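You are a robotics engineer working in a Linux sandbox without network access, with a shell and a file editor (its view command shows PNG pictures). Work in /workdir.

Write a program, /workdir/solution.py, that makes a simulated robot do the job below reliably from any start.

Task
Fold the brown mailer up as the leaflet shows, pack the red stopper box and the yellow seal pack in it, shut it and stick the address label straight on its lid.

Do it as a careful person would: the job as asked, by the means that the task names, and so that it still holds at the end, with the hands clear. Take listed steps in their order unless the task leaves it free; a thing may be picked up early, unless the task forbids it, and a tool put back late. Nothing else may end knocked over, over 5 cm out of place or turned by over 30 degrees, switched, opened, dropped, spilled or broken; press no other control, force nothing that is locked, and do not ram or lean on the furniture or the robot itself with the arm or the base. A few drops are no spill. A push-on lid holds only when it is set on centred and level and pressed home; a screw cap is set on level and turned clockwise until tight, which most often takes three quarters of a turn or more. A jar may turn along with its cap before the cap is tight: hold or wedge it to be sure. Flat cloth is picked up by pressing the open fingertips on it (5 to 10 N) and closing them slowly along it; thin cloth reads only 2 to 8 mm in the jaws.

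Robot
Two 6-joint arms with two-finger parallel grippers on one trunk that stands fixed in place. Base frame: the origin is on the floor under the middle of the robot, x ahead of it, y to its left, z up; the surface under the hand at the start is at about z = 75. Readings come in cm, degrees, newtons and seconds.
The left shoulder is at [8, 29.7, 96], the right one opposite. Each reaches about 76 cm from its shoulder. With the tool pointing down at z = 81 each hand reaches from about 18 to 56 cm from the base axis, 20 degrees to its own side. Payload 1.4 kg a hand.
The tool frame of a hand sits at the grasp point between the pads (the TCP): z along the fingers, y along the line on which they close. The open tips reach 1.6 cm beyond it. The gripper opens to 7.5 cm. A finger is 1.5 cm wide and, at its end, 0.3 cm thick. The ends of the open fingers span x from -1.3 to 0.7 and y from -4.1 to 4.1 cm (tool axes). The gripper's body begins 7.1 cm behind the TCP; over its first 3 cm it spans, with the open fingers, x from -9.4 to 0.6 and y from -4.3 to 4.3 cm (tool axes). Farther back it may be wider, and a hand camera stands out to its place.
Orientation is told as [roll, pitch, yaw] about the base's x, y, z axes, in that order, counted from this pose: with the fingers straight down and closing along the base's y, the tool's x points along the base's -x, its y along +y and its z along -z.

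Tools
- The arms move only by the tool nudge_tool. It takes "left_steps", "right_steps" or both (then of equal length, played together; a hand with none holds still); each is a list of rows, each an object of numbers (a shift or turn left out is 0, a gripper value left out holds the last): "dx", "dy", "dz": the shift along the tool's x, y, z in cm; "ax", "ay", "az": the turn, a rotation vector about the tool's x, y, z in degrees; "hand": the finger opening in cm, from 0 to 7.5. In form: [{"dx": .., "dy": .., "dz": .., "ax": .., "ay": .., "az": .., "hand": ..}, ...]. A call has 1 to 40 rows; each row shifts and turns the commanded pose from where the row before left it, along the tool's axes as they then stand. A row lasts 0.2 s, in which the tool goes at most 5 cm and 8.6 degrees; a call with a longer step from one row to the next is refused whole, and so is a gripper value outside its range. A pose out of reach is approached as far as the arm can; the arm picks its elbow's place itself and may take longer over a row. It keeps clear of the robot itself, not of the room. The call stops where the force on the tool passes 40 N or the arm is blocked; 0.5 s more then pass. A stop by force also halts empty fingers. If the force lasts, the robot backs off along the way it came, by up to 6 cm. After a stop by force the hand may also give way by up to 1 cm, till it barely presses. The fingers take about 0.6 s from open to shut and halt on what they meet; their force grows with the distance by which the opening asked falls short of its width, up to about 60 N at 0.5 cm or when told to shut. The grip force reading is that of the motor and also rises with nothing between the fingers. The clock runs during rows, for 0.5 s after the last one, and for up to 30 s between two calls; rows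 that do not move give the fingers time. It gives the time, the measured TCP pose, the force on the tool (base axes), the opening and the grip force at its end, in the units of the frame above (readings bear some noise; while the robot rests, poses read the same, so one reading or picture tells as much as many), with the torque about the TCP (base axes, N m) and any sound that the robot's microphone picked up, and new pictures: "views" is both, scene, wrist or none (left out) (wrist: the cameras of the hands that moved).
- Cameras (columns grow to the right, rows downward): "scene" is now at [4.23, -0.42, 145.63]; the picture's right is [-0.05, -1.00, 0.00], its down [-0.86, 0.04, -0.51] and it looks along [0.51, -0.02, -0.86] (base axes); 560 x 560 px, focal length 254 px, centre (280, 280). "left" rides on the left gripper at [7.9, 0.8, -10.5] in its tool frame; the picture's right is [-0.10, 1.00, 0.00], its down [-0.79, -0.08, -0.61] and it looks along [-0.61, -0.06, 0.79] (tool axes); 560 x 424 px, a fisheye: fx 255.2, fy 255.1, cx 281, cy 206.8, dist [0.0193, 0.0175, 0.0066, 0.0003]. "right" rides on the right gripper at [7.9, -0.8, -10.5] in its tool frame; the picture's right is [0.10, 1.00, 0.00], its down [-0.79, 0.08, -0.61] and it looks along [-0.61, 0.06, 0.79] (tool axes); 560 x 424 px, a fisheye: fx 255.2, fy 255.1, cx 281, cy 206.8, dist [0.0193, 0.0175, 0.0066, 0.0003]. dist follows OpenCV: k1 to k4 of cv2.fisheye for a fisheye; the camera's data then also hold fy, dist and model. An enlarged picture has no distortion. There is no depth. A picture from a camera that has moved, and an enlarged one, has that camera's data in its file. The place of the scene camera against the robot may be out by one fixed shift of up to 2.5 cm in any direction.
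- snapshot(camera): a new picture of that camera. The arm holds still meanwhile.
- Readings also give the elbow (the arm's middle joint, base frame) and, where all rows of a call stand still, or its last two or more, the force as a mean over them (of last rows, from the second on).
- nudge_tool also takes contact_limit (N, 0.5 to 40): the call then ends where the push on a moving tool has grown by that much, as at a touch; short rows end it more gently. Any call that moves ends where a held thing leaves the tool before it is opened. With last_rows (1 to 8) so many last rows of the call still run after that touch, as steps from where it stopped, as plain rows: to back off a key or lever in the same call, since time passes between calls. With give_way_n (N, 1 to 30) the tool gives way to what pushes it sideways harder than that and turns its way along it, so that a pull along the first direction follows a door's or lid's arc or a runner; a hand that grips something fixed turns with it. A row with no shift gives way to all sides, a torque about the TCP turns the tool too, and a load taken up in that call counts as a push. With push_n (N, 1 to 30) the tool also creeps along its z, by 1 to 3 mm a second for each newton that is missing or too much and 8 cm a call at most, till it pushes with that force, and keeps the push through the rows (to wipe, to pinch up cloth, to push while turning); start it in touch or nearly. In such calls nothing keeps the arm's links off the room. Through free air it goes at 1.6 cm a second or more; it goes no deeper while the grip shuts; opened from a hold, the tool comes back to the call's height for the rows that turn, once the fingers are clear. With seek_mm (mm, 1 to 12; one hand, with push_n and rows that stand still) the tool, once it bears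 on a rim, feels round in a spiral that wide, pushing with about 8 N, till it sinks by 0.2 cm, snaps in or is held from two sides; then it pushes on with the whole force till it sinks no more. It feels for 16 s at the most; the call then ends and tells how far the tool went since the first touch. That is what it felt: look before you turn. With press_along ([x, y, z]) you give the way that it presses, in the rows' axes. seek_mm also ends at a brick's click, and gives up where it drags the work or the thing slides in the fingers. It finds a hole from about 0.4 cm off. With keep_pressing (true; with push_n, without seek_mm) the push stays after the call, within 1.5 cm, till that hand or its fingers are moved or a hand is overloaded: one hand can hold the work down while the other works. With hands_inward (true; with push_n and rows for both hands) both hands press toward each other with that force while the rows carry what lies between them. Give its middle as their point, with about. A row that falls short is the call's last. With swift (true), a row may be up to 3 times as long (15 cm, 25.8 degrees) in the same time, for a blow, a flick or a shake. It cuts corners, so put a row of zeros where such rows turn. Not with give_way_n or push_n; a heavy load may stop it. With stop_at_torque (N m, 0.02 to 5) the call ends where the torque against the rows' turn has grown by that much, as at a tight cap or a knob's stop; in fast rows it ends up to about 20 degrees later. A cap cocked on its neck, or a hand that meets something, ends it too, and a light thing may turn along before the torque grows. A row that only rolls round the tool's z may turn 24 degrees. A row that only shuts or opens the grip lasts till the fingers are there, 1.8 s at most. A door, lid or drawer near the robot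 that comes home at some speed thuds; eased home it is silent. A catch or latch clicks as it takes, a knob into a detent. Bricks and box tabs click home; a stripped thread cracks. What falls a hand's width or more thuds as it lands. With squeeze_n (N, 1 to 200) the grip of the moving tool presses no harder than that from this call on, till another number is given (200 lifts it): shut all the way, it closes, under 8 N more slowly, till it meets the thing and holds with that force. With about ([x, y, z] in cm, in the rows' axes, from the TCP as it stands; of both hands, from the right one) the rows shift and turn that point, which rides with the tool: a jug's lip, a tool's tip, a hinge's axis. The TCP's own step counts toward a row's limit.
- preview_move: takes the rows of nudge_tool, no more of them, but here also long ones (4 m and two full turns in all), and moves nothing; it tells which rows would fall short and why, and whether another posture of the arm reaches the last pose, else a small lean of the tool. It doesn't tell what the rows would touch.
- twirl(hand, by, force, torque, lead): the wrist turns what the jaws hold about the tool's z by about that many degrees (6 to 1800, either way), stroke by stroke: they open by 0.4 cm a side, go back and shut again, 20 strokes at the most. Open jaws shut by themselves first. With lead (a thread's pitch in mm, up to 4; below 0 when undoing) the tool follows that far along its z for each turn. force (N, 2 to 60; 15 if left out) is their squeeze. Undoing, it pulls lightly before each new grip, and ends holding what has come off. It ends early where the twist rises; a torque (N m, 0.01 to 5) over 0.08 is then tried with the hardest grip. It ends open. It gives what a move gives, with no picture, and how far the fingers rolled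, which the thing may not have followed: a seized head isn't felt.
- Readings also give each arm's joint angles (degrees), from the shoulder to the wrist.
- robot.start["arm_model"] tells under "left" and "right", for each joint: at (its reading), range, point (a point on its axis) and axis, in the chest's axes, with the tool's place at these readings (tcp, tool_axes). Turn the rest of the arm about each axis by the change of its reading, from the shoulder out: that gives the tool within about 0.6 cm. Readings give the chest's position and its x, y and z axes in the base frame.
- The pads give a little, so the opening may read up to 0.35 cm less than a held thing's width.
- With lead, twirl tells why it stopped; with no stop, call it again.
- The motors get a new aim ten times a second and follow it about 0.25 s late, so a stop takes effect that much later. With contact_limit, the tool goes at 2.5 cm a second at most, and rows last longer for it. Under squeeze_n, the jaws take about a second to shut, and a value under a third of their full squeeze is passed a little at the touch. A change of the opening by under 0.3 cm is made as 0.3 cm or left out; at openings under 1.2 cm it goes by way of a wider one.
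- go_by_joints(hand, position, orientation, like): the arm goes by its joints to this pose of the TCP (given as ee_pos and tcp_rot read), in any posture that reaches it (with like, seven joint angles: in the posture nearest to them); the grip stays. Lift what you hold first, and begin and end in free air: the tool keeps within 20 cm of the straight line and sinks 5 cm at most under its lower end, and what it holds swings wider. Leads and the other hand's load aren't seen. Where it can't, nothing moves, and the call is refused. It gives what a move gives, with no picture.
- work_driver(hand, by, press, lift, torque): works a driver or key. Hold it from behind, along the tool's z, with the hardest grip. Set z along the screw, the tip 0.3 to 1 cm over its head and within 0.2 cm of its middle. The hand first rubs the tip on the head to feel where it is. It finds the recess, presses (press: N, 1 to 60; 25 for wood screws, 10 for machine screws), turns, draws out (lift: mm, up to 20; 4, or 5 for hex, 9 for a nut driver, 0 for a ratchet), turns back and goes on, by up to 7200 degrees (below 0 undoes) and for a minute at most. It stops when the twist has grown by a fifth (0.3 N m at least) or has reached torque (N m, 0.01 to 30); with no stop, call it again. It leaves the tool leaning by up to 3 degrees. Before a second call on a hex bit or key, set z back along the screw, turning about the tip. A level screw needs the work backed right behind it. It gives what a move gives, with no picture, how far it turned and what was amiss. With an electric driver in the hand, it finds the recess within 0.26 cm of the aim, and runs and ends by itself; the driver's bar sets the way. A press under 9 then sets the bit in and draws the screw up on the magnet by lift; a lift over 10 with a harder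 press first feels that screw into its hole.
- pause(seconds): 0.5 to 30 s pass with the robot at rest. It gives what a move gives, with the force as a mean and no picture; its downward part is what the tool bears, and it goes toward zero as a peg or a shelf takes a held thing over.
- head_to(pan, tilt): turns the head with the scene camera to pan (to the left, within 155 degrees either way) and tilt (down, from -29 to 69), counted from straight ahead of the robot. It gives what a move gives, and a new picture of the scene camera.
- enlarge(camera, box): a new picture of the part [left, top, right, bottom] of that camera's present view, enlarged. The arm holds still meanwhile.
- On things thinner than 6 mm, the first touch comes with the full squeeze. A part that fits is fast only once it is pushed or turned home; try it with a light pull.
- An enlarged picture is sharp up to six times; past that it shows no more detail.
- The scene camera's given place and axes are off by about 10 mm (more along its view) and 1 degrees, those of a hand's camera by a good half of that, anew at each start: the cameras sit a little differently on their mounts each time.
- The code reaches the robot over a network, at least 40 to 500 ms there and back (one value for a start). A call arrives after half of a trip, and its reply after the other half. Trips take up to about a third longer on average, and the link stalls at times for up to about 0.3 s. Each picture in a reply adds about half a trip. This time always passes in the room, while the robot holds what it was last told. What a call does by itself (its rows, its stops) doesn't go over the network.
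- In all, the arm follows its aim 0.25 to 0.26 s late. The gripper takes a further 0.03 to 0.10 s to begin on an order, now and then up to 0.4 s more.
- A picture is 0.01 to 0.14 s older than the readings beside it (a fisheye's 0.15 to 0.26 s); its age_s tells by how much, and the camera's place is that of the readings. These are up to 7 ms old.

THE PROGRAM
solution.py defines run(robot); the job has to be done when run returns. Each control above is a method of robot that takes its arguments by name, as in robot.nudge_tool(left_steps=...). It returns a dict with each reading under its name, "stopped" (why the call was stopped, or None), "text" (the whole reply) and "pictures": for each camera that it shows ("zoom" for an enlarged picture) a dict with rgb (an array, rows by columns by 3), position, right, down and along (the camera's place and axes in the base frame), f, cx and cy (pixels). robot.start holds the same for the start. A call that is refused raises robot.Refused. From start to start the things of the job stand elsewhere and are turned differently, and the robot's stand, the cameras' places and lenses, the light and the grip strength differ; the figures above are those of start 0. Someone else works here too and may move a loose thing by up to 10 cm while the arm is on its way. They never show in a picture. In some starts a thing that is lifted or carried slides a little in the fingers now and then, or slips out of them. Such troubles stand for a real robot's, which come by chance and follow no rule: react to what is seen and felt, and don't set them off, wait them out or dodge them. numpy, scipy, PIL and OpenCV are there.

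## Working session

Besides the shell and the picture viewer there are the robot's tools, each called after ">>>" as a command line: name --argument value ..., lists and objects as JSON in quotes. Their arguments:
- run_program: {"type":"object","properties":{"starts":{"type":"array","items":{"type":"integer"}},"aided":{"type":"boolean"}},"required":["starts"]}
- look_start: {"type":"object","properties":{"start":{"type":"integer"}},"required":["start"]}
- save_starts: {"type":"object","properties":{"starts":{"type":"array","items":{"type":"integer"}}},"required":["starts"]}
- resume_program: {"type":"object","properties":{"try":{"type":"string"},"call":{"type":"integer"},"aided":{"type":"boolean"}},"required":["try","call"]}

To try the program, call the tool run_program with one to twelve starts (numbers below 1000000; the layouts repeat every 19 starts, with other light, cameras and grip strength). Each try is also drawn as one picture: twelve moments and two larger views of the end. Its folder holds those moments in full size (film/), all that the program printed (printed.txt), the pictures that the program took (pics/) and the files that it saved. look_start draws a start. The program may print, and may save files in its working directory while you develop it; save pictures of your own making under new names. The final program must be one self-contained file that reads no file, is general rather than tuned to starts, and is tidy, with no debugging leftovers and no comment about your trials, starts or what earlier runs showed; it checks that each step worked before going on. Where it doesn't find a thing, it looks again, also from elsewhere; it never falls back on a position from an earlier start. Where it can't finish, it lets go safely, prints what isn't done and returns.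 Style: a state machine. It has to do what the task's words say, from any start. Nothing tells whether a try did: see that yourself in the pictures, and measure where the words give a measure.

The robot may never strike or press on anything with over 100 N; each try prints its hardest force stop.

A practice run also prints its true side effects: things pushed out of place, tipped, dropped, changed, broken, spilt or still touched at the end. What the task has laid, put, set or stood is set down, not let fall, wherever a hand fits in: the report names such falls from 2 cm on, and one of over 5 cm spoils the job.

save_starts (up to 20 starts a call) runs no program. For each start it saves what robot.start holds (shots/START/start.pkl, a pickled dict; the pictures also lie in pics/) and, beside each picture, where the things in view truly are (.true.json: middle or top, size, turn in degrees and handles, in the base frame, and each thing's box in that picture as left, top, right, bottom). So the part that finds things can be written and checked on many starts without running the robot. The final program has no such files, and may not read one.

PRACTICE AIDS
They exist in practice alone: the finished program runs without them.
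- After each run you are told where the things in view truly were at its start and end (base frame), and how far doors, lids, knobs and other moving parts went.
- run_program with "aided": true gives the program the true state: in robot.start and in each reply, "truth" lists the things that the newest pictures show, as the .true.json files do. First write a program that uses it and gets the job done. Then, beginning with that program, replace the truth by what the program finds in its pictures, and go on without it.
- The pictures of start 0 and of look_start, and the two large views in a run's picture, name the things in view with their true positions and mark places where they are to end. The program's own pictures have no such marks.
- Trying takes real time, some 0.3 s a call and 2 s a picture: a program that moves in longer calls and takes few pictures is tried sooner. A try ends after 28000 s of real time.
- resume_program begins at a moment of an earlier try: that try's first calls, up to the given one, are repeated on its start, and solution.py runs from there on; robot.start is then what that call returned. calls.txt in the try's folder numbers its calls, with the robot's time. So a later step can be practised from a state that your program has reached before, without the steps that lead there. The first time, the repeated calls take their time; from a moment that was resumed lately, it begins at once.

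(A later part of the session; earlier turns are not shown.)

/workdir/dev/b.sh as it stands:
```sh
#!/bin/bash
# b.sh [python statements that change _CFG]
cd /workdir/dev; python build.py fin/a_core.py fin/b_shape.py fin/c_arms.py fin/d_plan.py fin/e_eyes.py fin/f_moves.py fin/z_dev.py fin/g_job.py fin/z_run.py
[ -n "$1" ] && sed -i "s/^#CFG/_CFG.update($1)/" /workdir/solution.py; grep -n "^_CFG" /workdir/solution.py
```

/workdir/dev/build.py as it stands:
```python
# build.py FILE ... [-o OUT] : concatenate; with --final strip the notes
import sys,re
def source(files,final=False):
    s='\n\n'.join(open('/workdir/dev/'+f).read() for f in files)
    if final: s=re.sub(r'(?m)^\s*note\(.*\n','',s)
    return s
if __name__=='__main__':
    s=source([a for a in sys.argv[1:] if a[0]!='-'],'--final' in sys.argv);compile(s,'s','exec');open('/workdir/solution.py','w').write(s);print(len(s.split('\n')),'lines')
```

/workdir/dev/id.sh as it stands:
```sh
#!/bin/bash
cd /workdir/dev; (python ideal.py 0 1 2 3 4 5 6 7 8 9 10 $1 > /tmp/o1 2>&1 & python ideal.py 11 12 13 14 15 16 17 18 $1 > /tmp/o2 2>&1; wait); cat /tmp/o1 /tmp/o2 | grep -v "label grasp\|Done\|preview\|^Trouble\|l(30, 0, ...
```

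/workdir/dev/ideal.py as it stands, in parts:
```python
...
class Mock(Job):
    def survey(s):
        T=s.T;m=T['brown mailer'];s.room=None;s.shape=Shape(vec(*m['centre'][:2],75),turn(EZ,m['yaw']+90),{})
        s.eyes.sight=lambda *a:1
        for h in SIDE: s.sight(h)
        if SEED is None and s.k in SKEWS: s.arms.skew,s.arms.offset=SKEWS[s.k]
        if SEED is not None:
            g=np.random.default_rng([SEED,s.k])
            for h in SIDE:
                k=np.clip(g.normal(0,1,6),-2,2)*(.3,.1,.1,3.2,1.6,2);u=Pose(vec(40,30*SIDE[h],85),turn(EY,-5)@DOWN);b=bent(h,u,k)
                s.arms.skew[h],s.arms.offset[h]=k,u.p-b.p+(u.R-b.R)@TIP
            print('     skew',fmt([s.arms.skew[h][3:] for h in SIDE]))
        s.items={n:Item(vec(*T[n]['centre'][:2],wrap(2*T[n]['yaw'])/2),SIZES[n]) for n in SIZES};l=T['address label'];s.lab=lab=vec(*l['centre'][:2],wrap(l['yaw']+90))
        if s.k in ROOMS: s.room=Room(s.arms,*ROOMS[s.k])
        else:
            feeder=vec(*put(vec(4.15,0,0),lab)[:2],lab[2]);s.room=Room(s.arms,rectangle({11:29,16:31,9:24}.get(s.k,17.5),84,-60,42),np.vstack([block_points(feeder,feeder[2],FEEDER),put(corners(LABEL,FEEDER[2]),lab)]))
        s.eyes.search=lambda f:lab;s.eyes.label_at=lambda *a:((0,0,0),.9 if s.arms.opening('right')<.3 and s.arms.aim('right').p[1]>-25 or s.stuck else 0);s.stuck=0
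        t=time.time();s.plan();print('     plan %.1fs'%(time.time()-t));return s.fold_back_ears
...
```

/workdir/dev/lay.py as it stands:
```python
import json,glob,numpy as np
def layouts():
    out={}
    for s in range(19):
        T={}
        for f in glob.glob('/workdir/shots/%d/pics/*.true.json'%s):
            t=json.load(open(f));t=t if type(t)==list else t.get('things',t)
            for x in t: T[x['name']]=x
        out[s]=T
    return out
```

```bash
cd /workdir/dev; sed -i "s/        s.eyes.sight=lambda \*a:1/        s.eyes.sight=lambda *a:1;s.eyes.overview=namedtuple('O','position')(vec(4.2,-.4,145.6))/" ideal.py; time ./id.sh
```

```text
 0;  plan 0.6s;  t 846 cpu 13 bodyr shut_lid/fold_wings/lower_lid -0.4;
 1;  plan 0.8s; shove (('back', 1), ('front', -1)) [35,2,0];  t 863 cpu 13 ;
 2;  plan 1.1s;  aside red stopper box l(0, 0, 0, 0, 0) [23.8,29.3,-47] [29.5,26,-49.7]; t 920 cpu 13 ;
 3;  plan 0.4s; shove (('front', 1), ('back', -1)) [35,2,0];  t 880 cpu 13 arms fold_back_ears/together -0.6;
 4;  plan 1.7s; scoop right ('right', 35); t 844 cpu 14 ;
 5;  plan 0.6s;  t 888 cpu 13 ;
 6;  plan 7.8s; aside red stopper box r(30, 0, 0, 10, 180) [20.7,21.5,-82] None; aside red stopper box r(30, 0, 0, 10, 180) [20.7,21.5,-82] None; aside red stopper box r(30, 0, 0, 10, 180) [20.7,21.5,-82] None;  aside red stopper box r(30, 0, 0, 10, 180) [20.7,21.5,-82] [34,20,20.3]; t 884 cpu 30 ;
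 7;  plan 2.2s;  aside yellow seal pack l(45, 0, -22, 0, 0) [64.3,23.8,73] [38.5,27.5,-44.4]; t 867 cpu 19 ;
 8;  plan 1.3s; shove (('back', 1), ('front', -1)) [35,2,0];  t 895 cpu 17 fixedr fold_back_ears/together 0.5;
 9;  plan 0.9s;  aside yellow seal pack l(52, 0, 0, 0, 0) [71.4,25.8,-42] [67,32,-18.1]; t 866 cpu 15 ;
 10;  plan 2.0s;  t 896 cpu 17 ;
 11;  plan 0.6s;  aside red stopper box l(45, 0, -12, 0, 0) [69.1,27,55] [67,33.5,-16.7]; t 875 cpu 15 Jl shut_lid/fold_wings/leave_wing -0.5;
 12;  plan 0.5s; shove (('front', -1), ('wing', 1)) [41.6,-3.9,-117.1]; aside yellow seal pack l(38, 1, 0, 0, 0) [62,17.2,-81] [55,29,38.8]; shove (('front', -1), ('wing', 1)) [42.9,15.3,-104.3]; shove (('front', 1), ('tuck', -1)) [35,2,0];  t 1005 cpu 18 bodyl shut_lid/fold_wings/leave_wing -0.6;
 13;  plan 33.1s; scoop left ('left', 35); t 869 cpu 46 ;
 14;  plan 4.3s;  t 858 cpu 16 ;
 15;  plan 11.1s; shove (('back', 1), ('front', -1)) [34,5,0];  t 905 cpu 24 ;
 16;  plan 0.5s; shove (('wing', 1), ('wing', -1)) [35,2,0];  t 868 cpu 14 ;
 17;  plan 0.8s; aside yellow seal pack l(52, 3, 17, 0, 0) [75.7,12.2,-44] [53.5,33.5,4.2];  t 889 cpu 17 ;
 18;  plan 1.5s;  t 897 cpu 15 ;
real	2m57.335s
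user	5m40.406s
sys	0m0.625s
```

```bash
cd /workdir/dev; ./b.sh "troubles=5,until=1200,peek=1"; cd /workdir; python -c "import solution; print('ok')"; rm -rf dev/fin_047; cp -r dev/fin dev/fin_047; cd dev; python rp.py 046_start761 | cut -c1-120
```

```text
2849 lines
2807:_CFG = dict(stop=None, troubles=4, resume=None, until=1500)
2808:_CFG.update(troubles=5,until=1200,peek=1)
ok
046_start761
     calibrated left [0.6,-0.0,0.0,3.7,1.3,-0.1] [1.5,0.0,-0.3] [-0.2,0.3,0.1] [-0.3,-0.1,0.3] [1.0,0.7,0.3] 2.03
     calibrated right [-0.5,-0.0,0.0,1.0,-1.0,0.8] [0.4,-0.2,-0.1] [0.1,0.5,0.0] [-0.2,-0.2,0.9] [1.0,0.7,0.3] 2.03
     label 1.04 [56.8,-28.8,-24.1] 0.97
     item yellow seal pack [56.3,44.2,-7.5] 1.80 0.85
     item red stopper box [39.3,43.8,-77.5] 2.80 0.86
     stations [35.0,2.0,0.0] [42.0,2.0,0.0] [37.0,0.0,0.0] [44.0,7.0,0.0] [40.0,0.0,0.0] [44.0,7.0,0.0]
     8s
```

>>> run_program --starts '[950,955,958,962,963,964,966,769,953,956,965,967]' --aided true

```text
start 950: the program ran to its end; ended at 798 s after 372 calls; force stops 0; side effects: none; picture: runs/047_start950/film.png
truly, at the start (base frame, cm): brown mailer middle [40.1, 8.4, 75.1], turned -108.0 degrees; red stopper box middle [49.1, 37.3, 76.4], turned -15.0 degrees; brown mailer inside top [40.5, 8.3, 75.3], turned -108.0 degrees; yellow seal pack middle [61.6, 29.8, 75.9], turned -156.0 degrees; address label middle [45.8, -37.6, 82.5], turned -66.0 degrees; brown mailer right wall top middle [34.8, -8.0, 75.1], turned to 0.0 degrees (shut 90.0, open 0.0); brown mailer right inner wall middle [33.6, -11.7, 75.1], turned to 0.0 degrees (shut 90.0, open 0.0); brown mailer right outer wall middle [36.0, -4.3, 75.1], turned to 0.0 degrees (shut 90.0, open 0.0);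 brown mailer right front ear middle [27.2, -0.3, 75.1], turned to -0.0 degrees (shut 90.0, open 0.0); brown mailer right back ear middle [45.4, -6.2, 75.1], turned to 0.0 degrees (shut 90.0, open 0.0); brown mailer left front ear middle [34.9, 23.0, 75.1], turned to -0.0 degrees (shut 90.0, open 0.0); brown mailer front wall middle [31.0, 11.4, 75.1], turned to 0.0 degrees (shut 90.0, open 0.0); brown mailer left outer wall middle [44.3, 21.1, 75.1], turned to 0.0 degrees (shut 90.0, open 0.0); brown mailer back wall middle [49.4, 5.4, 75.1], turned to -0.0 degrees (shut 90.0, open 0.0); brown mailer left wall top middle [45.5, 24.8, 75.1], turned to 0.0 degrees (shut 90.0, open 0.0); brown mailer right lid wing middle [54.9, -8.4, 75.1], turned to 0.0 degrees (shut 90.0, open 0.0)
truly, at the end (base frame, cm): brown mailer middle [40.8, 7.9, 75.1], turned -87.0 degrees; red stopper box middle [41.2, 11.3, 76.7], turned 5.0 degrees; address label middle [41.4, 6.1, 82.2], turned -86.0 degrees; brown mailer left wall top middle [40.4, 17.4, 82.3], turned to 86.2 degrees (shut 90.0, open 0.0); brown mailer left front ear middle [37.0, 17.2, 78.6], turned to 89.5 degrees (shut 90.0, open 0.0); label feeder middle [49.5, -36.0, 78.7], turned -66.0 degrees; brown mailer left outer wall middle [40.4, 17.7, 78.7], turned to 89.6 degrees (shut 90.0, open 0.0); brown mailer left lid wing middle [40.5, 16.6, 79.4], turned to 89.2 degrees (shut 90.0, open 0.0); brown mailer left inner wall middle [40.4, 17.0, 78.8], turned to 93.2 degrees (shut 90.0, open 0.0); red scrap tray middle [46.5, -57.0, 76.7], turned -90.0 degrees; brown mailer front wall middle [34.6, 7.6, 78.7], turned to 89.3 degrees (shut 90.0, open 0.0); brown mailer tuck flap middle [34.9, 7.6, 78.6], turned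 to 88.5 degrees (shut 90.0, open 0.0); brown mailer lid middle [40.8, 7.9, 82.0], turned to 91.2 degrees (shut 90.0, open 0.0)
truly, parts that move: brown mailer right wall top turns from 90 (shut) to 0 (open) degrees: 0 at the start, 0 to 99.7 on the way, 82.3 at the end; brown mailer right inner wall turns from 90 (shut) to 0 (open) degrees: 0 at the start, 0 to 109.5 on the way, 97.3 at the end; brown mailer right outer wall turns from 90 (shut) to 0 (open) degrees: 0 at the start, -0.5 to 90.3 on the way, 89.7 at the end; brown mailer right front ear turns from 90 (shut) to 0 (open) degrees: -0 at the start, -77.1 to 159.5 on the way, 89.6 at the end; brown mailer right back ear turns from 90 (shut) to 0 (open) degrees: 0 at the start, 0 to 172 on the way, 89.6 at the end; brown mailer left front ear turns from 90 (shut) to 0 (open) degrees: -0 at the start, -77.1 to 158.9 on the way, 89.5 at the end; brown mailer front wall turns from 90 (shut) to 0 (open) degrees: 0 at the start, 0 to 161 on the way, 89.3 at the end; brown mailer left outer wall turns from 90 (shut) to 0 (open) degrees: 0 at the start, -0.6 to 90.3 on the way, 89.6 at the end
Trouble in pack: the red stopper box has been moved
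Done. The label lies 1 degrees off straight, 0.3 cm from its mark.

start 955: the program ran to its end; ended at 844 s after 391 calls; force stops 0; side effects: none; picture: runs/047_start955/film.png
truly, at the start (base frame, cm): brown mailer middle [26.0, -8.1, 75.1], turned -108.0 degrees; red stopper box middle [47.2, 12.9, 76.4], turned -14.0 degrees; brown mailer inside top [26.3, -8.2, 75.3], turned -108.0 degrees; yellow seal pack middle [35.5, 28.3, 75.9], turned -163.0 degrees; address label middle [40.5, -40.8, 82.5], turned -73.0 degrees; brown mailer left wall top middle [31.4, 8.3, 75.1], turned to 0.0 degrees (shut 90.0, open 0.0); brown mailer left inner wall middle [32.6, 11.9, 75.1], turned to 0.0 degrees (shut 90.0, open 0.0); brown mailer left outer wall middle [30.2, 4.6, 75.1], turned to 0.0 degrees (shut 90.0, open 0.0); brown mailer right back ear middle [31.2, -22.8, 75.1], turned to 0.0 degrees (shut 90.0, open 0.0); brown mailer back wall middle [35.2, -11.2, 75.1], turned to -0.0 degrees (shut 90.0, open 0.0); brown mailer right lid wing middle [40.7, -25.0, 75.1], turned to 0.0 degrees (shut 90.0, open 0.0); brown mailer left back ear middle [38.9, 0.5, 75.1], turned to 0.0 degrees (shut 90.0, open 0.0); brown mailer lid middle [44.2, -14.2, 75.1], turned to -0.0 degrees (shut 90.0, open 0.0); brown mailer left front ear middle [20.8, 6.5, 75.1], turned to -0.0 degrees (shut 90.0, open 0.0); brown mailer right outer wall middle [21.7, -20.8, 75.1], turned to 0.0 degrees (shut 90.0, open 0.0); brown mailer right wall top middle [20.5, -24.5, 75.1], turned to 0.0 degrees (shut 90.0, open 0.0)
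truly, at the end (base frame, cm): brown mailer middle [42.3, 7.3, 75.1], turned -82.0 degrees; red stopper box middle [42.3, 10.3, 76.7], turned 7.0 degrees; brown mailer inside top [42.7, 7.4, 75.3], turned -82.0 degrees; address label middle [43.3, 5.7, 82.2], turned -82.0 degrees; label feeder middle [44.4, -39.6, 78.7], turned -73.0 degrees; brown mailer left wall top middle [40.9, 16.8, 82.3], turned to 84.4 degrees (shut 90.0, open 0.0); brown mailer left front ear middle [37.6, 16.3, 78.6], turned to 89.5 degrees (shut 90.0, open 0.0); brown mailer left outer wall middle [40.9, 17.1, 78.7], turned to 89.6 degrees (shut 90.0, open 0.0); brown mailer left inner wall middle [41.0, 16.4, 78.8], turned to 95.0 degrees (shut 90.0, open 0.0); brown mailer left lid wing middle [41.2, 16.0, 79.4], turned to 89.1 degrees (shut 90.0, open 0.0); red scrap tray middle [41.5, -67.0, 76.7], turned -90.0 degrees; brown mailer front wall middle [36.1, 6.5, 78.7], turned to 89.3 degrees (shut 90.0, open 0.0); brown mailer tuck flap middle [36.4, 6.5, 78.6], turned to 88.5 degrees (shut 90.0, open 0.0); brown mailer lid middle [42.3, 7.3, 82.0], turned to 91.1 degrees (shut 90.0, open 0.0)
truly, parts that move: brown mailer left wall top turns from 90 (shut) to 0 (open) degrees: 0 at the start, 0 to 99.3 on the way, 84.4 at the end; brown mailer left inner wall turns from 90 (shut) to 0 (open) degrees: 0 at the start, 0 to 109.7 on the way, 95 at the end; brown mailer left outer wall turns from 90 (shut) to 0 (open) degrees: 0 at the start, -0.8 to 90.3 on the way, 89.6 at the end; brown mailer right back ear turns from 90 (shut) to 0 (open) degrees: 0 at the start, 0 to 169.5 on the way, 89.6 at the end; brown mailer back wall turns from 90 (shut) to 0 (open) degrees: -0 at the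 start, -0.9 to 91.1 on the way, 91.1 at the end; brown mailer right lid wing turns from 90 (shut) to 0 (open) degrees: 0 at the start, 0 to 94.9 on the way, 89.2 at the end; brown mailer left back ear turns from 90 (shut) to 0 (open) degrees: 0 at the start, 0 to 172 on the way, 89.6 at the end; brown mailer lid turns from 90 (shut) to 0 (open) degrees: -0 at the start, -0.9 to 91.2 on the way, 91.1 at the end
Done. The label lies 0 degrees off straight, 0.5 cm from its mark.

start 958: the program ran to its end; ended at 880 s after 394 calls; force stops 0; side effects: none; picture: runs/047_start958/film.png
truly, at the start (base frame, cm): brown mailer middle [43.3, -5.8, 75.1], turned -43.0 degrees; red stopper box middle [46.4, 30.1, 76.4], turned -48.0 degrees; brown mailer inside top [43.6, -5.5, 75.3], turned -43.0 degrees; yellow seal pack middle [63.4, 29.9, 75.9], turned -147.0 degrees; address label middle [45.5, -36.3, 82.5], turned -79.0 degrees; brown mailer left inner wall middle [27.8, 8.5, 75.1], turned to 0.0 degrees (shut 90.0, open 0.0); brown mailer left wall top middle [30.6, 5.9, 75.1], turned to 0.0 degrees (shut 90.0, open 0.0); brown mailer left outer wall middle [33.5, 3.3, 75.1], turned to 0.0 degrees (shut 90.0, open 0.0); brown mailer left back ear middle [40.8, 9.5, 75.1], turned to 0.0 degrees (shut 90.0, open 0.0); brown mailer left lid wing middle [48.1, 16.1, 75.1], turned to 0.0 degrees (shut 90.0, open 0.0); brown mailer left front ear middle [27.8, -4.5, 75.1], turned to -0.0 degrees (shut 90.0, open 0.0); brown mailer back wall middle [49.9, 1.3, 75.1], turned to -0.0 degrees (shut 90.0, open 0.0); brown mailer lid middle [56.4, 8.3, 75.1], turned to -0.0 degrees (shut 90.0, open 0.0); brown mailer front wall middle [36.8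, -12.9, 75.1], turned to 0.0 degrees (shut 90.0, open 0.0); label feeder middle [49.5, -35.5, 78.7], turned -79.0 degrees; brown mailer tuck flap middle [62.6, 15.1, 75.1], turned to -0.0 degrees (shut 90.0, open 0.0)
truly, at the end (base frame, cm): brown mailer middle [42.8, 6.4, 75.1], turned -85.0 degrees; red stopper box middle [42.5, 9.7, 76.7], turned 2.0 degrees; address label middle [44.2, 4.8, 82.3], turned -86.0 degrees; label feeder middle [49.5, -35.5, 78.7], turned -80.0 degrees; brown mailer left wall top middle [42.1, 15.9, 82.3], turned to 83.7 degrees (shut 90.0, open 0.0); brown mailer left outer wall middle [42.0, 16.2, 78.7], turned to 89.6 degrees (shut 90.0, open 0.0); brown mailer left inner wall middle [42.1, 15.5, 78.8], turned to 95.7 degrees (shut 90.0, open 0.0); brown mailer left lid wing middle [42.2, 15.1, 79.4], turned to 89.2 degrees (shut 90.0, open 0.0); brown mailer front wall middle [36.6, 5.9, 78.7], turned to 89.3 degrees (shut 90.0, open 0.0); brown mailer tuck flap middle [36.9, 6.0, 78.6], turned to 88.5 degrees (shut 90.0, open 0.0); brown mailer lid middle [42.8, 6.4, 82.0], turned to 91.2 degrees (shut 90.0, open 0.0); red scrap tray middle [51.5, -62.0, 76.7], turned -90.0 degrees
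truly, parts that move: brown mailer left inner wall turns from 90 (shut) to 0 (open) degrees: 0 at the start, 0 to 108.2 on the way, 95.7 at the end; brown mailer left wall top turns from 90 (shut) to 0 (open) degrees: 0 at the start, 0 to 99.6 on the way, 83.7 at the end; brown mailer left outer wall turns from 90 (shut) to 0 (open) degrees: 0 at the start, -1 to 90.3 on the way, 89.6 at the end; brown mailer left back ear turns from 90 (shut) to 0 (open) degrees: 0 at the start, 0 to 172 on the way, 89.6 at the end; brown mailer left lid wing turns from 90 (shut) to 0 (open) degrees: 0 at the start, 0 to 92.7 on the way, 89.2 at the end; brown mailer left front ear turns from 90 (shut) to 0 (open) degrees: -0 at the start, -76.1 to 159.7 on the way, 89.6 at the end; brown mailer back wall turns from 90 (shut) to 0 (open) degrees: -0 at the start, -1.4 to 91.1 on the way, 91 at the end; brown mailer lid turns from 90 (shut) to 0 (open) degrees: -0 at the start, -0.5 to 91.2 on the way, 91.2 at the end
Done. The label lies 0 degrees off straight, 1.0 cm from its mark.

start 962: the program ran to its end; ended at 1098 s after 454 calls; force stops 0; side effects: none; picture: runs/047_start962/film.png
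truly, at the start (base frame, cm): brown mailer middle [43.9, -4.7, 75.1], turned 141.0 degrees; red stopper box middle [39.8, 24.1, 76.4], turned 167.0 degrees; brown mailer inside top [43.7, -5.0, 75.3], turned 141.0 degrees; yellow seal pack middle [62.0, 17.2, 75.9], turned -81.0 degrees; address label middle [50.8, -35.2, 82.5], turned -81.0 degrees; brown mailer lid middle [31.7, -19.6, 75.1], turned to -0.0 degrees (shut 90.0, open 0.0); brown mailer right lid wing middle [22.9, -12.4, 75.1], turned to 0.0 degrees (shut 90.0, open 0.0); brown mailer back wall middle [37.8, -12.2, 75.1], turned to -0.0 degrees (shut 90.0, open 0.0); brown mailer right back ear middle [28.4, -4.3, 75.1], turned to 0.0 degrees (shut 90.0, open 0.0); brown mailer tuck flap middle [25.9, -26.6, 75.1], turned to -0.0 degrees (shut 90.0, open 0.0); brown mailer right inner wall middle [27.6, 8.7, 75.1], turned to 0.0 degrees (shut 90.0, open 0.0); brown mailer left lid wing middle [40.5, -26.8, 75.1], turned to 0.0 degrees (shut 90.0, open 0.0); brown mailer right wall top middle [30.6, 6.3, 75.1], turned to 0.0 degrees (shut 90.0, open 0.0); brown mailer right outer wall middle [33.6, 3.8, 75.1], turned to 0.0 degrees (shut 90.0, open 0.0); brown mailer left back ear middle [47.3, -19.9, 75.1], turned to 0.0 degrees (shut 90.0, open 0.0); brown mailer right front ear middle [40.6, 10.5, 75.1], turned to -0.0 degrees (shut 90.0, open 0.0)
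truly, at the end (base frame, cm): brown mailer middle [43.9, 13.0, 75.1], turned -104.0 degrees; red stopper box middle [44.9, 15.6, 76.7], turned 167.0 degrees; yellow seal pack middle [43.1, 8.9, 76.2], turned -11.0 degrees; address label middle [50.8, -35.2, 82.5], turned -81.0 degrees; brown mailer tuck flap middle [38.0, 14.4, 91.3], turned to 1.5 degrees (shut 90.0, open 0.0); brown mailer left lid wing middle [45.6, 21.6, 83.8], turned to 88.4 degrees (shut 90.0, open 0.0); brown mailer left wall top middle [46.2, 22.2, 82.3], turned to 85.7 degrees (shut 90.0, open 0.0); brown mailer left outer wall middle [46.2, 22.6, 78.7], turned to 89.6 degrees (shut 90.0, open 0.0); brown mailer left inner wall middle [46.1, 21.9, 78.8], turned to 93.7 degrees (shut 90.0, open 0.0); brown mailer front wall middle [37.9, 14.4, 78.7], turned to 89.5 degrees (shut 90.0, open 0.0); brown mailer lid middle [45.1, 12.7, 85.9], turned to 51.8 degrees (shut 90.0, open 0.0); label feeder middle [54.8, -34.5, 78.7], turned -81.0 degrees; brown mailer right lid wing middle [41.5, 4.6, 83.8], turned to 88.4 degrees (shut 90.0, open 0.0); brown mailer right front ear middle [38.4, 4.5, 78.6], turned to 89.6 degrees (shut 90.0, open 0.0); brown mailer right wall top middle [41.7, 3.7, 82.3], turned to 82.8 degrees (shut 90.0, open 0.0); brown mailer back wall middle [49.8, 11.6, 78.7], turned to 91.1 degrees (shut 90.0, open 0.0)
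truly, parts that move: brown mailer lid turns from 90 (shut) to 0 (open) degrees: -0 at the start, -0.6 to 68.7 on the way, 51.8 at the end; brown mailer right lid wing turns from 90 (shut) to 0 (open) degrees: 0 at the start, 0 to 93.4 on the way, 88.4 at the end; brown mailer back wall turns from 90 (shut) to 0 (open) degrees: -0 at the start, -0.9 to 91.1 on the way, 91.1 at the end; brown mailer right back ear turns from 90 (shut) to 0 (open) degrees: 0 at the start, 0 to 172 on the way, 89.6 at the end; brown mailer tuck flap turns from 90 (shut) to 0 (open) degrees: -0 at the start, -12.6 to 11.1 on the way, 1.5 at the end; brown mailer right inner wall turns from 90 (shut) to 0 (open) degrees: 0 at the start, 0 to 111 on the way, 96.6 at the end; brown mailer left lid wing turns from 90 (shut) to 0 (open) degrees: 0 at the start, 0 to 111.1 on the way, 88.4 at the end; brown mailer right wall top turns from 90 (shut) to 0 (open) degrees: 0 at the start, 0 to 99.5 on the way, 82.8 at the end
Trouble in fold_back_ears: a pose was out of reach
While letting go: a pose was out of reach
Trouble in shut_lid: the right hand has no hold on the card
Trouble in shut_lid: the tuck flap did not go under the lid
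Trouble in shut_lid: the tuck flap is outside the front wall
Trouble in shut_lid: the tuck flap is outside the front wall

start 963: the program ran to its end; ended at 992 s after 400 calls; force stops 0; side effects: none; picture: runs/047_start963/film.png
truly, at the start (base frame, cm): brown mailer middle [26.3, -0.2, 75.1], turned -84.0 degrees; red stopper box middle [43.3, 37.6, 76.4], turned 179.0 degrees; brown mailer inside top [26.7, -0.2, 75.3], turned -84.0 degrees; yellow seal pack middle [24.1, 38.3, 75.9], turned 120.0 degrees; address label middle [48.8, -22.5, 82.5], turned -100.0 degrees; brown mailer back wall middle [36.0, 0.8, 75.1], turned to -0.0 degrees (shut 90.0, open 0.0); brown mailer right outer wall middle [27.7, -13.5, 75.1], turned to 0.0 degrees (shut 90.0, open 0.0); brown mailer front wall middle [16.7, -1.2, 75.1], turned to 0.0 degrees (shut 90.0, open 0.0); brown mailer right back ear middle [37.1, -11.4, 75.1], turned to 0.0 degrees (shut 90.0, open 0.0); brown mailer right front ear middle [18.0, -13.4, 75.1], turned to -0.0 degrees (shut 90.0, open 0.0); brown mailer right wall top middle [28.1, -17.4, 75.1], turned to 0.0 degrees (shut 90.0, open 0.0); brown mailer left outer wall middle [25.0, 13.1, 75.1], turned to 0.0 degrees (shut 90.0, open 0.0); brown mailer right inner wall middle [28.4, -21.2, 75.1], turned to 0.0 degrees (shut 90.0, open 0.0); brown mailer left back ear middle [34.6, 13.0, 75.1], turned to 0.0 degrees (shut 90.0, open 0.0); brown mailer left front ear middle [15.6, 11.0, 75.1], turned to -0.0 degrees (shut 90.0, open 0.0); brown mailer lid middle [45.5, 1.7, 75.1], turned to -0.0 degrees (shut 90.0, open 0.0)
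truly, at the end (base frame, cm): brown mailer middle [39.5, 6.7, 75.1], turned -90.0 degrees; red stopper box middle [40.5, 9.7, 76.7], turned 179.0 degrees; address label middle [40.3, 5.0, 82.2], turned -90.0 degrees; brown mailer left wall top middle [39.6, 16.2, 82.3], turned to 87.7 degrees (shut 90.0, open 0.0); brown mailer left front ear middle [36.1, 16.2, 78.6], turned to 89.5 degrees (shut 90.0, open 0.0); red scrap tray middle [41.5, -57.0, 76.7], turned -90.0 degrees; brown mailer left outer wall middle [39.6, 16.5, 78.7], turned to 89.6 degrees (shut 90.0, open 0.0); brown mailer left lid wing middle [39.7, 15.4, 79.4], turned to 89.1 degrees (shut 90.0, open 0.0); brown mailer left inner wall middle [39.6, 15.8, 78.8], turned to 91.7 degrees (shut 90.0, open 0.0); brown mailer front wall middle [33.3, 6.7, 78.7], turned to 89.3 degrees (shut 90.0, open 0.0); brown mailer tuck flap middle [33.6, 6.7, 78.6], turned to 88.5 degrees (shut 90.0, open 0.0); label feeder middle [52.8, -23.3, 78.7], turned -100.0 degrees; brown mailer lid middle [39.6, 6.7, 82.0], turned to 91.2 degrees (shut 90.0, open 0.0); brown mailer right wall top middle [39.5, -2.9, 82.3], turned to 85.1 degrees (shut 90.0, open 0.0); brown mailer right front ear middle [36.1, -2.8, 78.6], turned to 89.5 degrees (shut 90.0, open 0.0)
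truly, parts that move: brown mailer back wall turns from 90 (shut) to 0 (open) degrees: -0 at the start, -1 to 91.1 on the way, 91 at the end; brown mailer right outer wall turns from 90 (shut) to 0 (open) degrees: 0 at the start, -0.8 to 90.3 on the way, 89.6 at the end; brown mailer front wall turns from 90 (shut) to 0 (open) degrees: 0 at the start, 0 to 161.3 on the way, 89.3 at the end; brown mailer right back ear turns from 90 (shut) to 0 (open) degrees: 0 at the start, 0 to 172 on the way, 89.6 at the end; brown mailer right front ear turns from 90 (shut) to 0 (open) degrees: -0 at the start, -77.9 to 159.1 on the way, 89.5 at the end; brown mailer right wall top turns from 90 (shut) to 0 (open) degrees: 0 at the start, 0 to 99.3 on the way, 85.1 at the end; brown mailer left outer wall turns from 90 (shut) to 0 (open) degrees: 0 at the start, -0.3 to 90.3 on the way, 89.6 at the end; brown mailer right inner wall turns from 90 (shut) to 0 (open) degrees: 0 at the start, 0 to 110.3 on the way, 94.3 at the end
Done. The label lies 1 degrees off straight, 0.5 cm from its mark.

start 964: the program ran to its end; ended at 787 s after 384 calls; force stops 0; side effects: none; picture: runs/047_start964/film.png
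truly, at the start (base frame, cm): brown mailer middle [29.6, -0.4, 75.1], turned -97.0 degrees; red stopper box middle [35.9, 31.1, 76.4], turned 163.0 degrees; brown mailer inside top [29.9, -0.5, 75.3], turned -97.0 degrees; yellow seal pack middle [49.7, 22.2, 75.9], turned 112.0 degrees; address label middle [53.0, -27.5, 82.5], turned -96.0 degrees; brown mailer left inner wall middle [32.2, 20.5, 75.1], turned to 0.0 degrees (shut 90.0, open 0.0); brown mailer left wall top middle [31.7, 16.7, 75.1], turned to 0.0 degrees (shut 90.0, open 0.0); brown mailer left outer wall middle [31.2, 12.9, 75.1], turned to 0.0 degrees (shut 90.0, open 0.0); brown mailer left back ear middle [40.6, 10.5, 75.1], turned to 0.0 degrees (shut 90.0, open 0.0); brown mailer left front ear middle [21.6, 12.9, 75.1], turned to -0.0 degrees (shut 90.0, open 0.0); brown mailer right outer wall middle [27.9, -13.7, 75.1], turned to 0.0 degrees (shut 90.0, open 0.0); brown mailer right front ear middle [18.5, -11.4, 75.1], turned to -0.0 degrees (shut 90.0, open 0.0); brown mailer right wall top middle [27.4, -17.6, 75.1], turned to 0.0 degrees (shut 90.0, open 0.0); brown mailer right inner wall middle [26.9, -21.4, 75.1], turned to 0.0 degrees (shut 90.0, open 0.0); brown mailer front wall middle [20.0, 0.8, 75.1], turned to 0.0 degrees (shut 90.0, open 0.0); brown mailer right back ear middle [37.5, -13.8, 75.1], turned to 0.0 degrees (shut 90.0, open 0.0)
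truly, at the end (base frame, cm): brown mailer middle [40.5, 7.6, 75.1], turned -86.0 degrees; red stopper box middle [41.1, 10.7, 76.7], turned -177.0 degrees; brown mailer inside top [40.9, 7.6, 75.3], turned -86.0 degrees; address label middle [41.1, 5.7, 82.2], turned -86.0 degrees; brown mailer left wall top middle [39.8, 17.1, 82.3], turned to 86.9 degrees (shut 90.0, open 0.0); brown mailer left front ear middle [36.4, 16.9, 78.6], turned to 89.5 degrees (shut 90.0, open 0.0); brown mailer left outer wall middle [39.8, 17.4, 78.7], turned to 89.6 degrees (shut 90.0, open 0.0); brown mailer left lid wing middle [40.0, 16.3, 79.4], turned to 89.2 degrees (shut 90.0, open 0.0); brown mailer left inner wall middle [39.9, 16.7, 78.8], turned to 92.5 degrees (shut 90.0, open 0.0); brown mailer front wall middle [34.3, 7.2, 78.7], turned to 89.3 degrees (shut 90.0, open 0.0); brown mailer tuck flap middle [34.6, 7.2, 78.6], turned to 88.5 degrees (shut 90.0, open 0.0); red scrap tray middle [46.5, -62.0, 76.7], turned -90.0 degrees; brown mailer lid middle [40.5, 7.6, 82.0], turned to 91.2 degrees (shut 90.0, open 0.0); label feeder middle [57.1, -27.9, 78.7], turned -96.0 degrees
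truly, parts that move: brown mailer left inner wall turns from 90 (shut) to 0 (open) degrees: 0 at the start, 0 to 109 on the way, 92.5 at the end; brown mailer left wall top turns from 90 (shut) to 0 (open) degrees: 0 at the start, 0 to 99.4 on the way, 86.9 at the end; brown mailer left outer wall turns from 90 (shut) to 0 (open) degrees: 0 at the start, -0.5 to 90.3 on the way, 89.6 at the end; brown mailer left back ear turns from 90 (shut) to 0 (open) degrees: 0 at the start, 0 to 172 on the way, 89.6 at the end; brown mailer left front ear turns from 90 (shut) to 0 (open) degrees: -0 at the start, -75.7 to 156.9 on the way, 89.5 at the end; brown mailer right outer wall turns from 90 (shut) to 0 (open) degrees: 0 at the start, -0.3 to 90.3 on the way, 89.7 at the end; brown mailer right front ear turns from 90 (shut) to 0 (open) degrees: -0 at the start, -75.7 to 158.5 on the way, 89.6 at the end; brown mailer right wall top turns from 90 (shut) to 0 (open) degrees: 0 at the start, 0 to 99.6 on the way, 82.1 at the end
Done. The label lies 0 degrees off straight, 0.3 cm from its mark.

start 966: the program ran to its end; ended at 807 s after 390 calls; force stops 0; side effects: none; picture: runs/047_start966/film.png
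truly, at the start (base frame, cm): brown mailer middle [43.1, -3.4, 75.1], turned -90.0 degrees; red stopper box middle [47.8, 32.6, 76.4], turned -5.0 degrees; brown mailer inside top [43.5, -3.4, 75.3], turned -90.0 degrees; yellow seal pack middle [66.3, 35.9, 75.9], turned 152.0 degrees; address label middle [50.5, -35.8, 82.5], turned -76.0 degrees; brown mailer left front ear middle [33.5, 8.8, 75.1], turned to -0.0 degrees (shut 90.0, open 0.0); brown mailer right front ear middle [33.5, -15.7, 75.1], turned to -0.0 degrees (shut 90.0, open 0.0); brown mailer left wall top middle [43.1, 13.8, 75.1], turned to 0.0 degrees (shut 90.0, open 0.0); brown mailer left inner wall middle [43.1, 17.7, 75.1], turned to 0.0 degrees (shut 90.0, open 0.0); brown mailer front wall middle [33.4, -3.4, 75.1], turned to 0.0 degrees (shut 90.0, open 0.0); brown mailer left outer wall middle [43.1, 10.0, 75.1], turned to 0.0 degrees (shut 90.0, open 0.0); brown mailer right outer wall middle [43.0, -16.8, 75.1], turned to 0.0 degrees (shut 90.0, open 0.0); brown mailer right wall top middle [43.0, -20.7, 75.1], turned to 0.0 degrees (shut 90.0, open 0.0); brown mailer right inner wall middle [43.0, -24.6, 75.1], turned to 0.0 degrees (shut 90.0, open 0.0); brown mailer left back ear middle [52.7, 8.8, 75.1], turned to 0.0 degrees (shut 90.0, open 0.0); brown mailer right back ear middle [52.6, -15.7, 75.1], turned to 0.0 degrees (shut 90.0, open 0.0)
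truly, at the end (base frame, cm): brown mailer middle [41.4, 8.3, 75.1], turned -87.0 degrees; red stopper box middle [41.7, 11.2, 76.7], turned 3.0 degrees; address label middle [42.2, 6.6, 82.2], turned -86.0 degrees; brown mailer left wall top middle [40.8, 17.8, 82.3], turned to 83.6 degrees (shut 90.0, open 0.0); brown mailer left front ear middle [37.4, 17.6, 78.6], turned to 89.6 degrees (shut 90.0, open 0.0); brown mailer left outer wall middle [40.8, 18.1, 78.7], turned to 89.6 degrees (shut 90.0, open 0.0); brown mailer left inner wall middle [40.8, 17.4, 78.8], turned to 95.8 degrees (shut 90.0, open 0.0); brown mailer left lid wing middle [41.0, 17.0, 79.4], turned to 89.2 degrees (shut 90.0, open 0.0); label feeder middle [54.4, -34.8, 78.7], turned -75.0 degrees; brown mailer front wall middle [35.2, 7.9, 78.7], turned to 89.3 degrees (shut 90.0, open 0.0); brown mailer tuck flap middle [35.5, 7.9, 78.6], turned to 88.5 degrees (shut 90.0, open 0.0); brown mailer lid middle [41.4, 8.3, 82.0], turned to 91.2 degrees (shut 90.0, open 0.0)
truly, parts that move: brown mailer left front ear turns from 90 (shut) to 0 (open) degrees: -0 at the start, -75.7 to 158.6 on the way, 89.6 at the end; brown mailer right front ear turns from 90 (shut) to 0 (open) degrees: -0 at the start, -75.7 to 159.1 on the way, 89.6 at the end; brown mailer left wall top turns from 90 (shut) to 0 (open) degrees: 0 at the start, 0 to 99.5 on the way, 83.6 at the end; brown mailer left inner wall turns from 90 (shut) to 0 (open) degrees: 0 at the start, 0 to 108.8 on the way, 95.8 at the end; brown mailer front wall turns from 90 (shut) to 0 (open) degrees: 0 at the start, 0 to 160.6 on the way, 89.3 at the end; brown mailer left outer wall turns from 90 (shut) to 0 (open) degrees: 0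 at the start, -0.8 to 90.3 on the way, 89.6 at the end; brown mailer right outer wall turns from 90 (shut) to 0 (open) degrees: 0 at the start, -0.3 to 90.3 on the way, 89.7 at the end; brown mailer right wall top turns from 90 (shut) to 0 (open) degrees: 0 at the start, 0 to 99.5 on the way, 82.5 at the end
Done. The label lies 0 degrees off straight, 0.4 cm from its mark.

start 769: the program ran to its end; ended at 888 s after 393 calls; force stops 0; side effects: none; picture: runs/047_start769/film.png
truly, at the start (base frame, cm): brown mailer middle [35.9, -0.1, 75.1], turned -85.0 degrees; red stopper box middle [49.5, 30.2, 76.4], turned 166.0 degrees; brown mailer inside top [36.3, 0.0, 75.3], turned -85.0 degrees; yellow seal pack middle [71.4, 25.8, 75.9], turned 138.0 degrees; address label middle [40.9, -39.5, 82.5], turned -91.0 degrees; brown mailer right front ear middle [27.5, -13.2, 75.1], turned to -0.0 degrees (shut 90.0, open 0.0); brown mailer front wall middle [26.2, -1.0, 75.1], turned to 0.0 degrees (shut 90.0, open 0.0); brown mailer right outer wall middle [37.1, -13.4, 75.1], turned to 0.0 degrees (shut 90.0, open 0.0); brown mailer right wall top middle [37.5, -17.3, 75.1], turned to 0.0 degrees (shut 90.0, open 0.0); brown mailer right inner wall middle [37.8, -21.1, 75.1], turned to 0.0 degrees (shut 90.0, open 0.0); brown mailer left front ear middle [25.2, 11.3, 75.1], turned to -0.0 degrees (shut 90.0, open 0.0); brown mailer right back ear middle [46.5, -11.4, 75.1], turned to 0.0 degrees (shut 90.0, open 0.0); brown mailer back wall middle [45.5, 0.8, 75.1], turned to -0.0 degrees (shut 90.0, open 0.0); brown mailer left outer wall middle [34.6, 13.3, 75.1], turned to 0.0 degrees (shut 90.0, open 0.0); brown mailer left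 wall top middle [34.3, 17.1, 75.1], turned to 0.0 degrees (shut 90.0, open 0.0); brown mailer left back ear middle [44.3, 13.0, 75.1], turned to 0.0 degrees (shut 90.0, open 0.0)
truly, at the end (base frame, cm): brown mailer middle [42.8, 6.6, 75.1], turned -88.0 degrees; red stopper box middle [43.1, 9.9, 76.7], turned -179.0 degrees; address label middle [43.8, 4.9, 82.2], turned -87.0 degrees; label feeder middle [45.0, -39.6, 78.7], turned -91.0 degrees; brown mailer left wall top middle [42.4, 16.1, 82.3], turned to 84.0 degrees (shut 90.0, open 0.0); brown mailer left outer wall middle [42.4, 16.4, 78.7], turned to 89.6 degrees (shut 90.0, open 0.0); brown mailer left inner wall middle [42.4, 15.7, 78.8], turned to 95.4 degrees (shut 90.0, open 0.0); brown mailer left lid wing middle [42.6, 15.3, 79.4], turned to 89.2 degrees (shut 90.0, open 0.0); brown mailer front wall middle [36.6, 6.3, 78.7], turned to 89.3 degrees (shut 90.0, open 0.0); brown mailer tuck flap middle [36.9, 6.3, 78.6], turned to 88.5 degrees (shut 90.0, open 0.0); brown mailer lid middle [42.8, 6.6, 82.0], turned to 91.2 degrees (shut 90.0, open 0.0)
truly, parts that move: brown mailer right front ear turns from 90 (shut) to 0 (open) degrees: -0 at the start, -76 to 158.7 on the way, 89.5 at the end; brown mailer front wall turns from 90 (shut) to 0 (open) degrees: 0 at the start, 0 to 160.7 on the way, 89.3 at the end; brown mailer right outer wall turns from 90 (shut) to 0 (open) degrees: 0 at the start, -0.2 to 90.3 on the way, 89.6 at the end; brown mailer right wall top turns from 90 (shut) to 0 (open) degrees: 0 at the start, 0 to 99.4 on the way, 88.2 at the end; brown mailer right inner wall turns from 90 (shut) to 0 (open) degrees: 0 at the start, 0 to 106.4 on the way, 91.3 at the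 end; brown mailer left front ear turns from 90 (shut) to 0 (open) degrees: -0 at the start, -76 to 157.3 on the way, 89.6 at the end; brown mailer right back ear turns from 90 (shut) to 0 (open) degrees: 0 at the start, 0 to 172 on the way, 89.6 at the end; brown mailer back wall turns from 90 (shut) to 0 (open) degrees: -0 at the start, -0.9 to 91.1 on the way, 91 at the end
Done. The label lies 0 degrees off straight, 0.6 cm from its mark.

start 953: the program ran to its end; ended at 132 s after 62 calls; force stops 0; side effects: none; picture: runs/047_start953/film.png
truly, at the start (base frame, cm): brown mailer middle [44.3, 1.6, 75.1], turned 158.0 degrees; red stopper box middle [55.6, 21.3, 76.4], turned -169.0 degrees; brown mailer inside top [44.1, 1.2, 75.3], turned 158.0 degrees; yellow seal pack middle [39.7, 36.7, 75.9], turned 28.0 degrees; address label middle [55.5, -36.0, 82.5], turned -112.0 degrees; brown mailer right front ear middle [36.5, 15.1, 75.1], turned to -0.0 degrees (shut 90.0, open 0.0); brown mailer right lid wing middle [26.5, -12.0, 75.1], turned to 0.0 degrees (shut 90.0, open 0.0); brown mailer right back ear middle [29.3, -2.7, 75.1], turned to 0.0 degrees (shut 90.0, open 0.0); brown mailer lid middle [37.0, -16.2, 75.1], turned to -0.0 degrees (shut 90.0, open 0.0); brown mailer back wall middle [40.6, -7.4, 75.1], turned to -0.0 degrees (shut 90.0, open 0.0); brown mailer right outer wall middle [31.8, 6.6, 75.1], turned to 0.0 degrees (shut 90.0, open 0.0); brown mailer right wall top middle [28.2, 8.1, 75.1], turned to 0.0 degrees (shut 90.0, open 0.0); brown mailer front wall middle [47.9, 10.6, 75.1], turned to 0.0 degrees (shut 90.0, open 0.0); brown mailer tuck flap middle [33.6, -24.7, 75.1], turned to -0.0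 degrees (shut 90.0, open 0.0); brown mailer right inner wall middle [24.7, 9.5, 75.1], turned to 0.0 degrees (shut 90.0, open 0.0); brown mailer left lid wing middle [47.5, -20.5, 75.1], turned to 0.0 degrees (shut 90.0, open 0.0)
truly, at the end (base frame, cm): brown mailer middle [50.5, -0.5, 75.2], turned 177.0 degrees; red stopper box middle [55.3, 33.6, 76.4], turned -175.0 degrees; brown mailer inside top [50.5, -0.9, 75.3], turned 177.0 degrees; yellow seal pack middle [39.7, 36.7, 75.9], turned 28.0 degrees; address label middle [56.0, -36.2, 82.5], turned -115.0 degrees; brown mailer right lid wing middle [38.3, -19.3, 75.2], turned to 0.4 degrees (shut 90.0, open 0.0); brown mailer tuck flap middle [49.2, -28.9, 75.2], turned to -0.0 degrees (shut 90.0, open 0.0); red scrap tray middle [46.5, -62.0, 76.7], turned -90.0 degrees; brown mailer lid middle [49.7, -19.8, 75.2], turned to 0.0 degrees (shut 90.0, open 0.0); brown mailer right back ear middle [37.8, -9.5, 75.2], turned to 0.1 degrees (shut 90.0, open 0.0); brown mailer right front ear middle [38.7, 9.6, 75.2], turned to 0.3 degrees (shut 90.0, open 0.0); label feeder middle [59.7, -38.0, 78.7], turned -115.0 degrees
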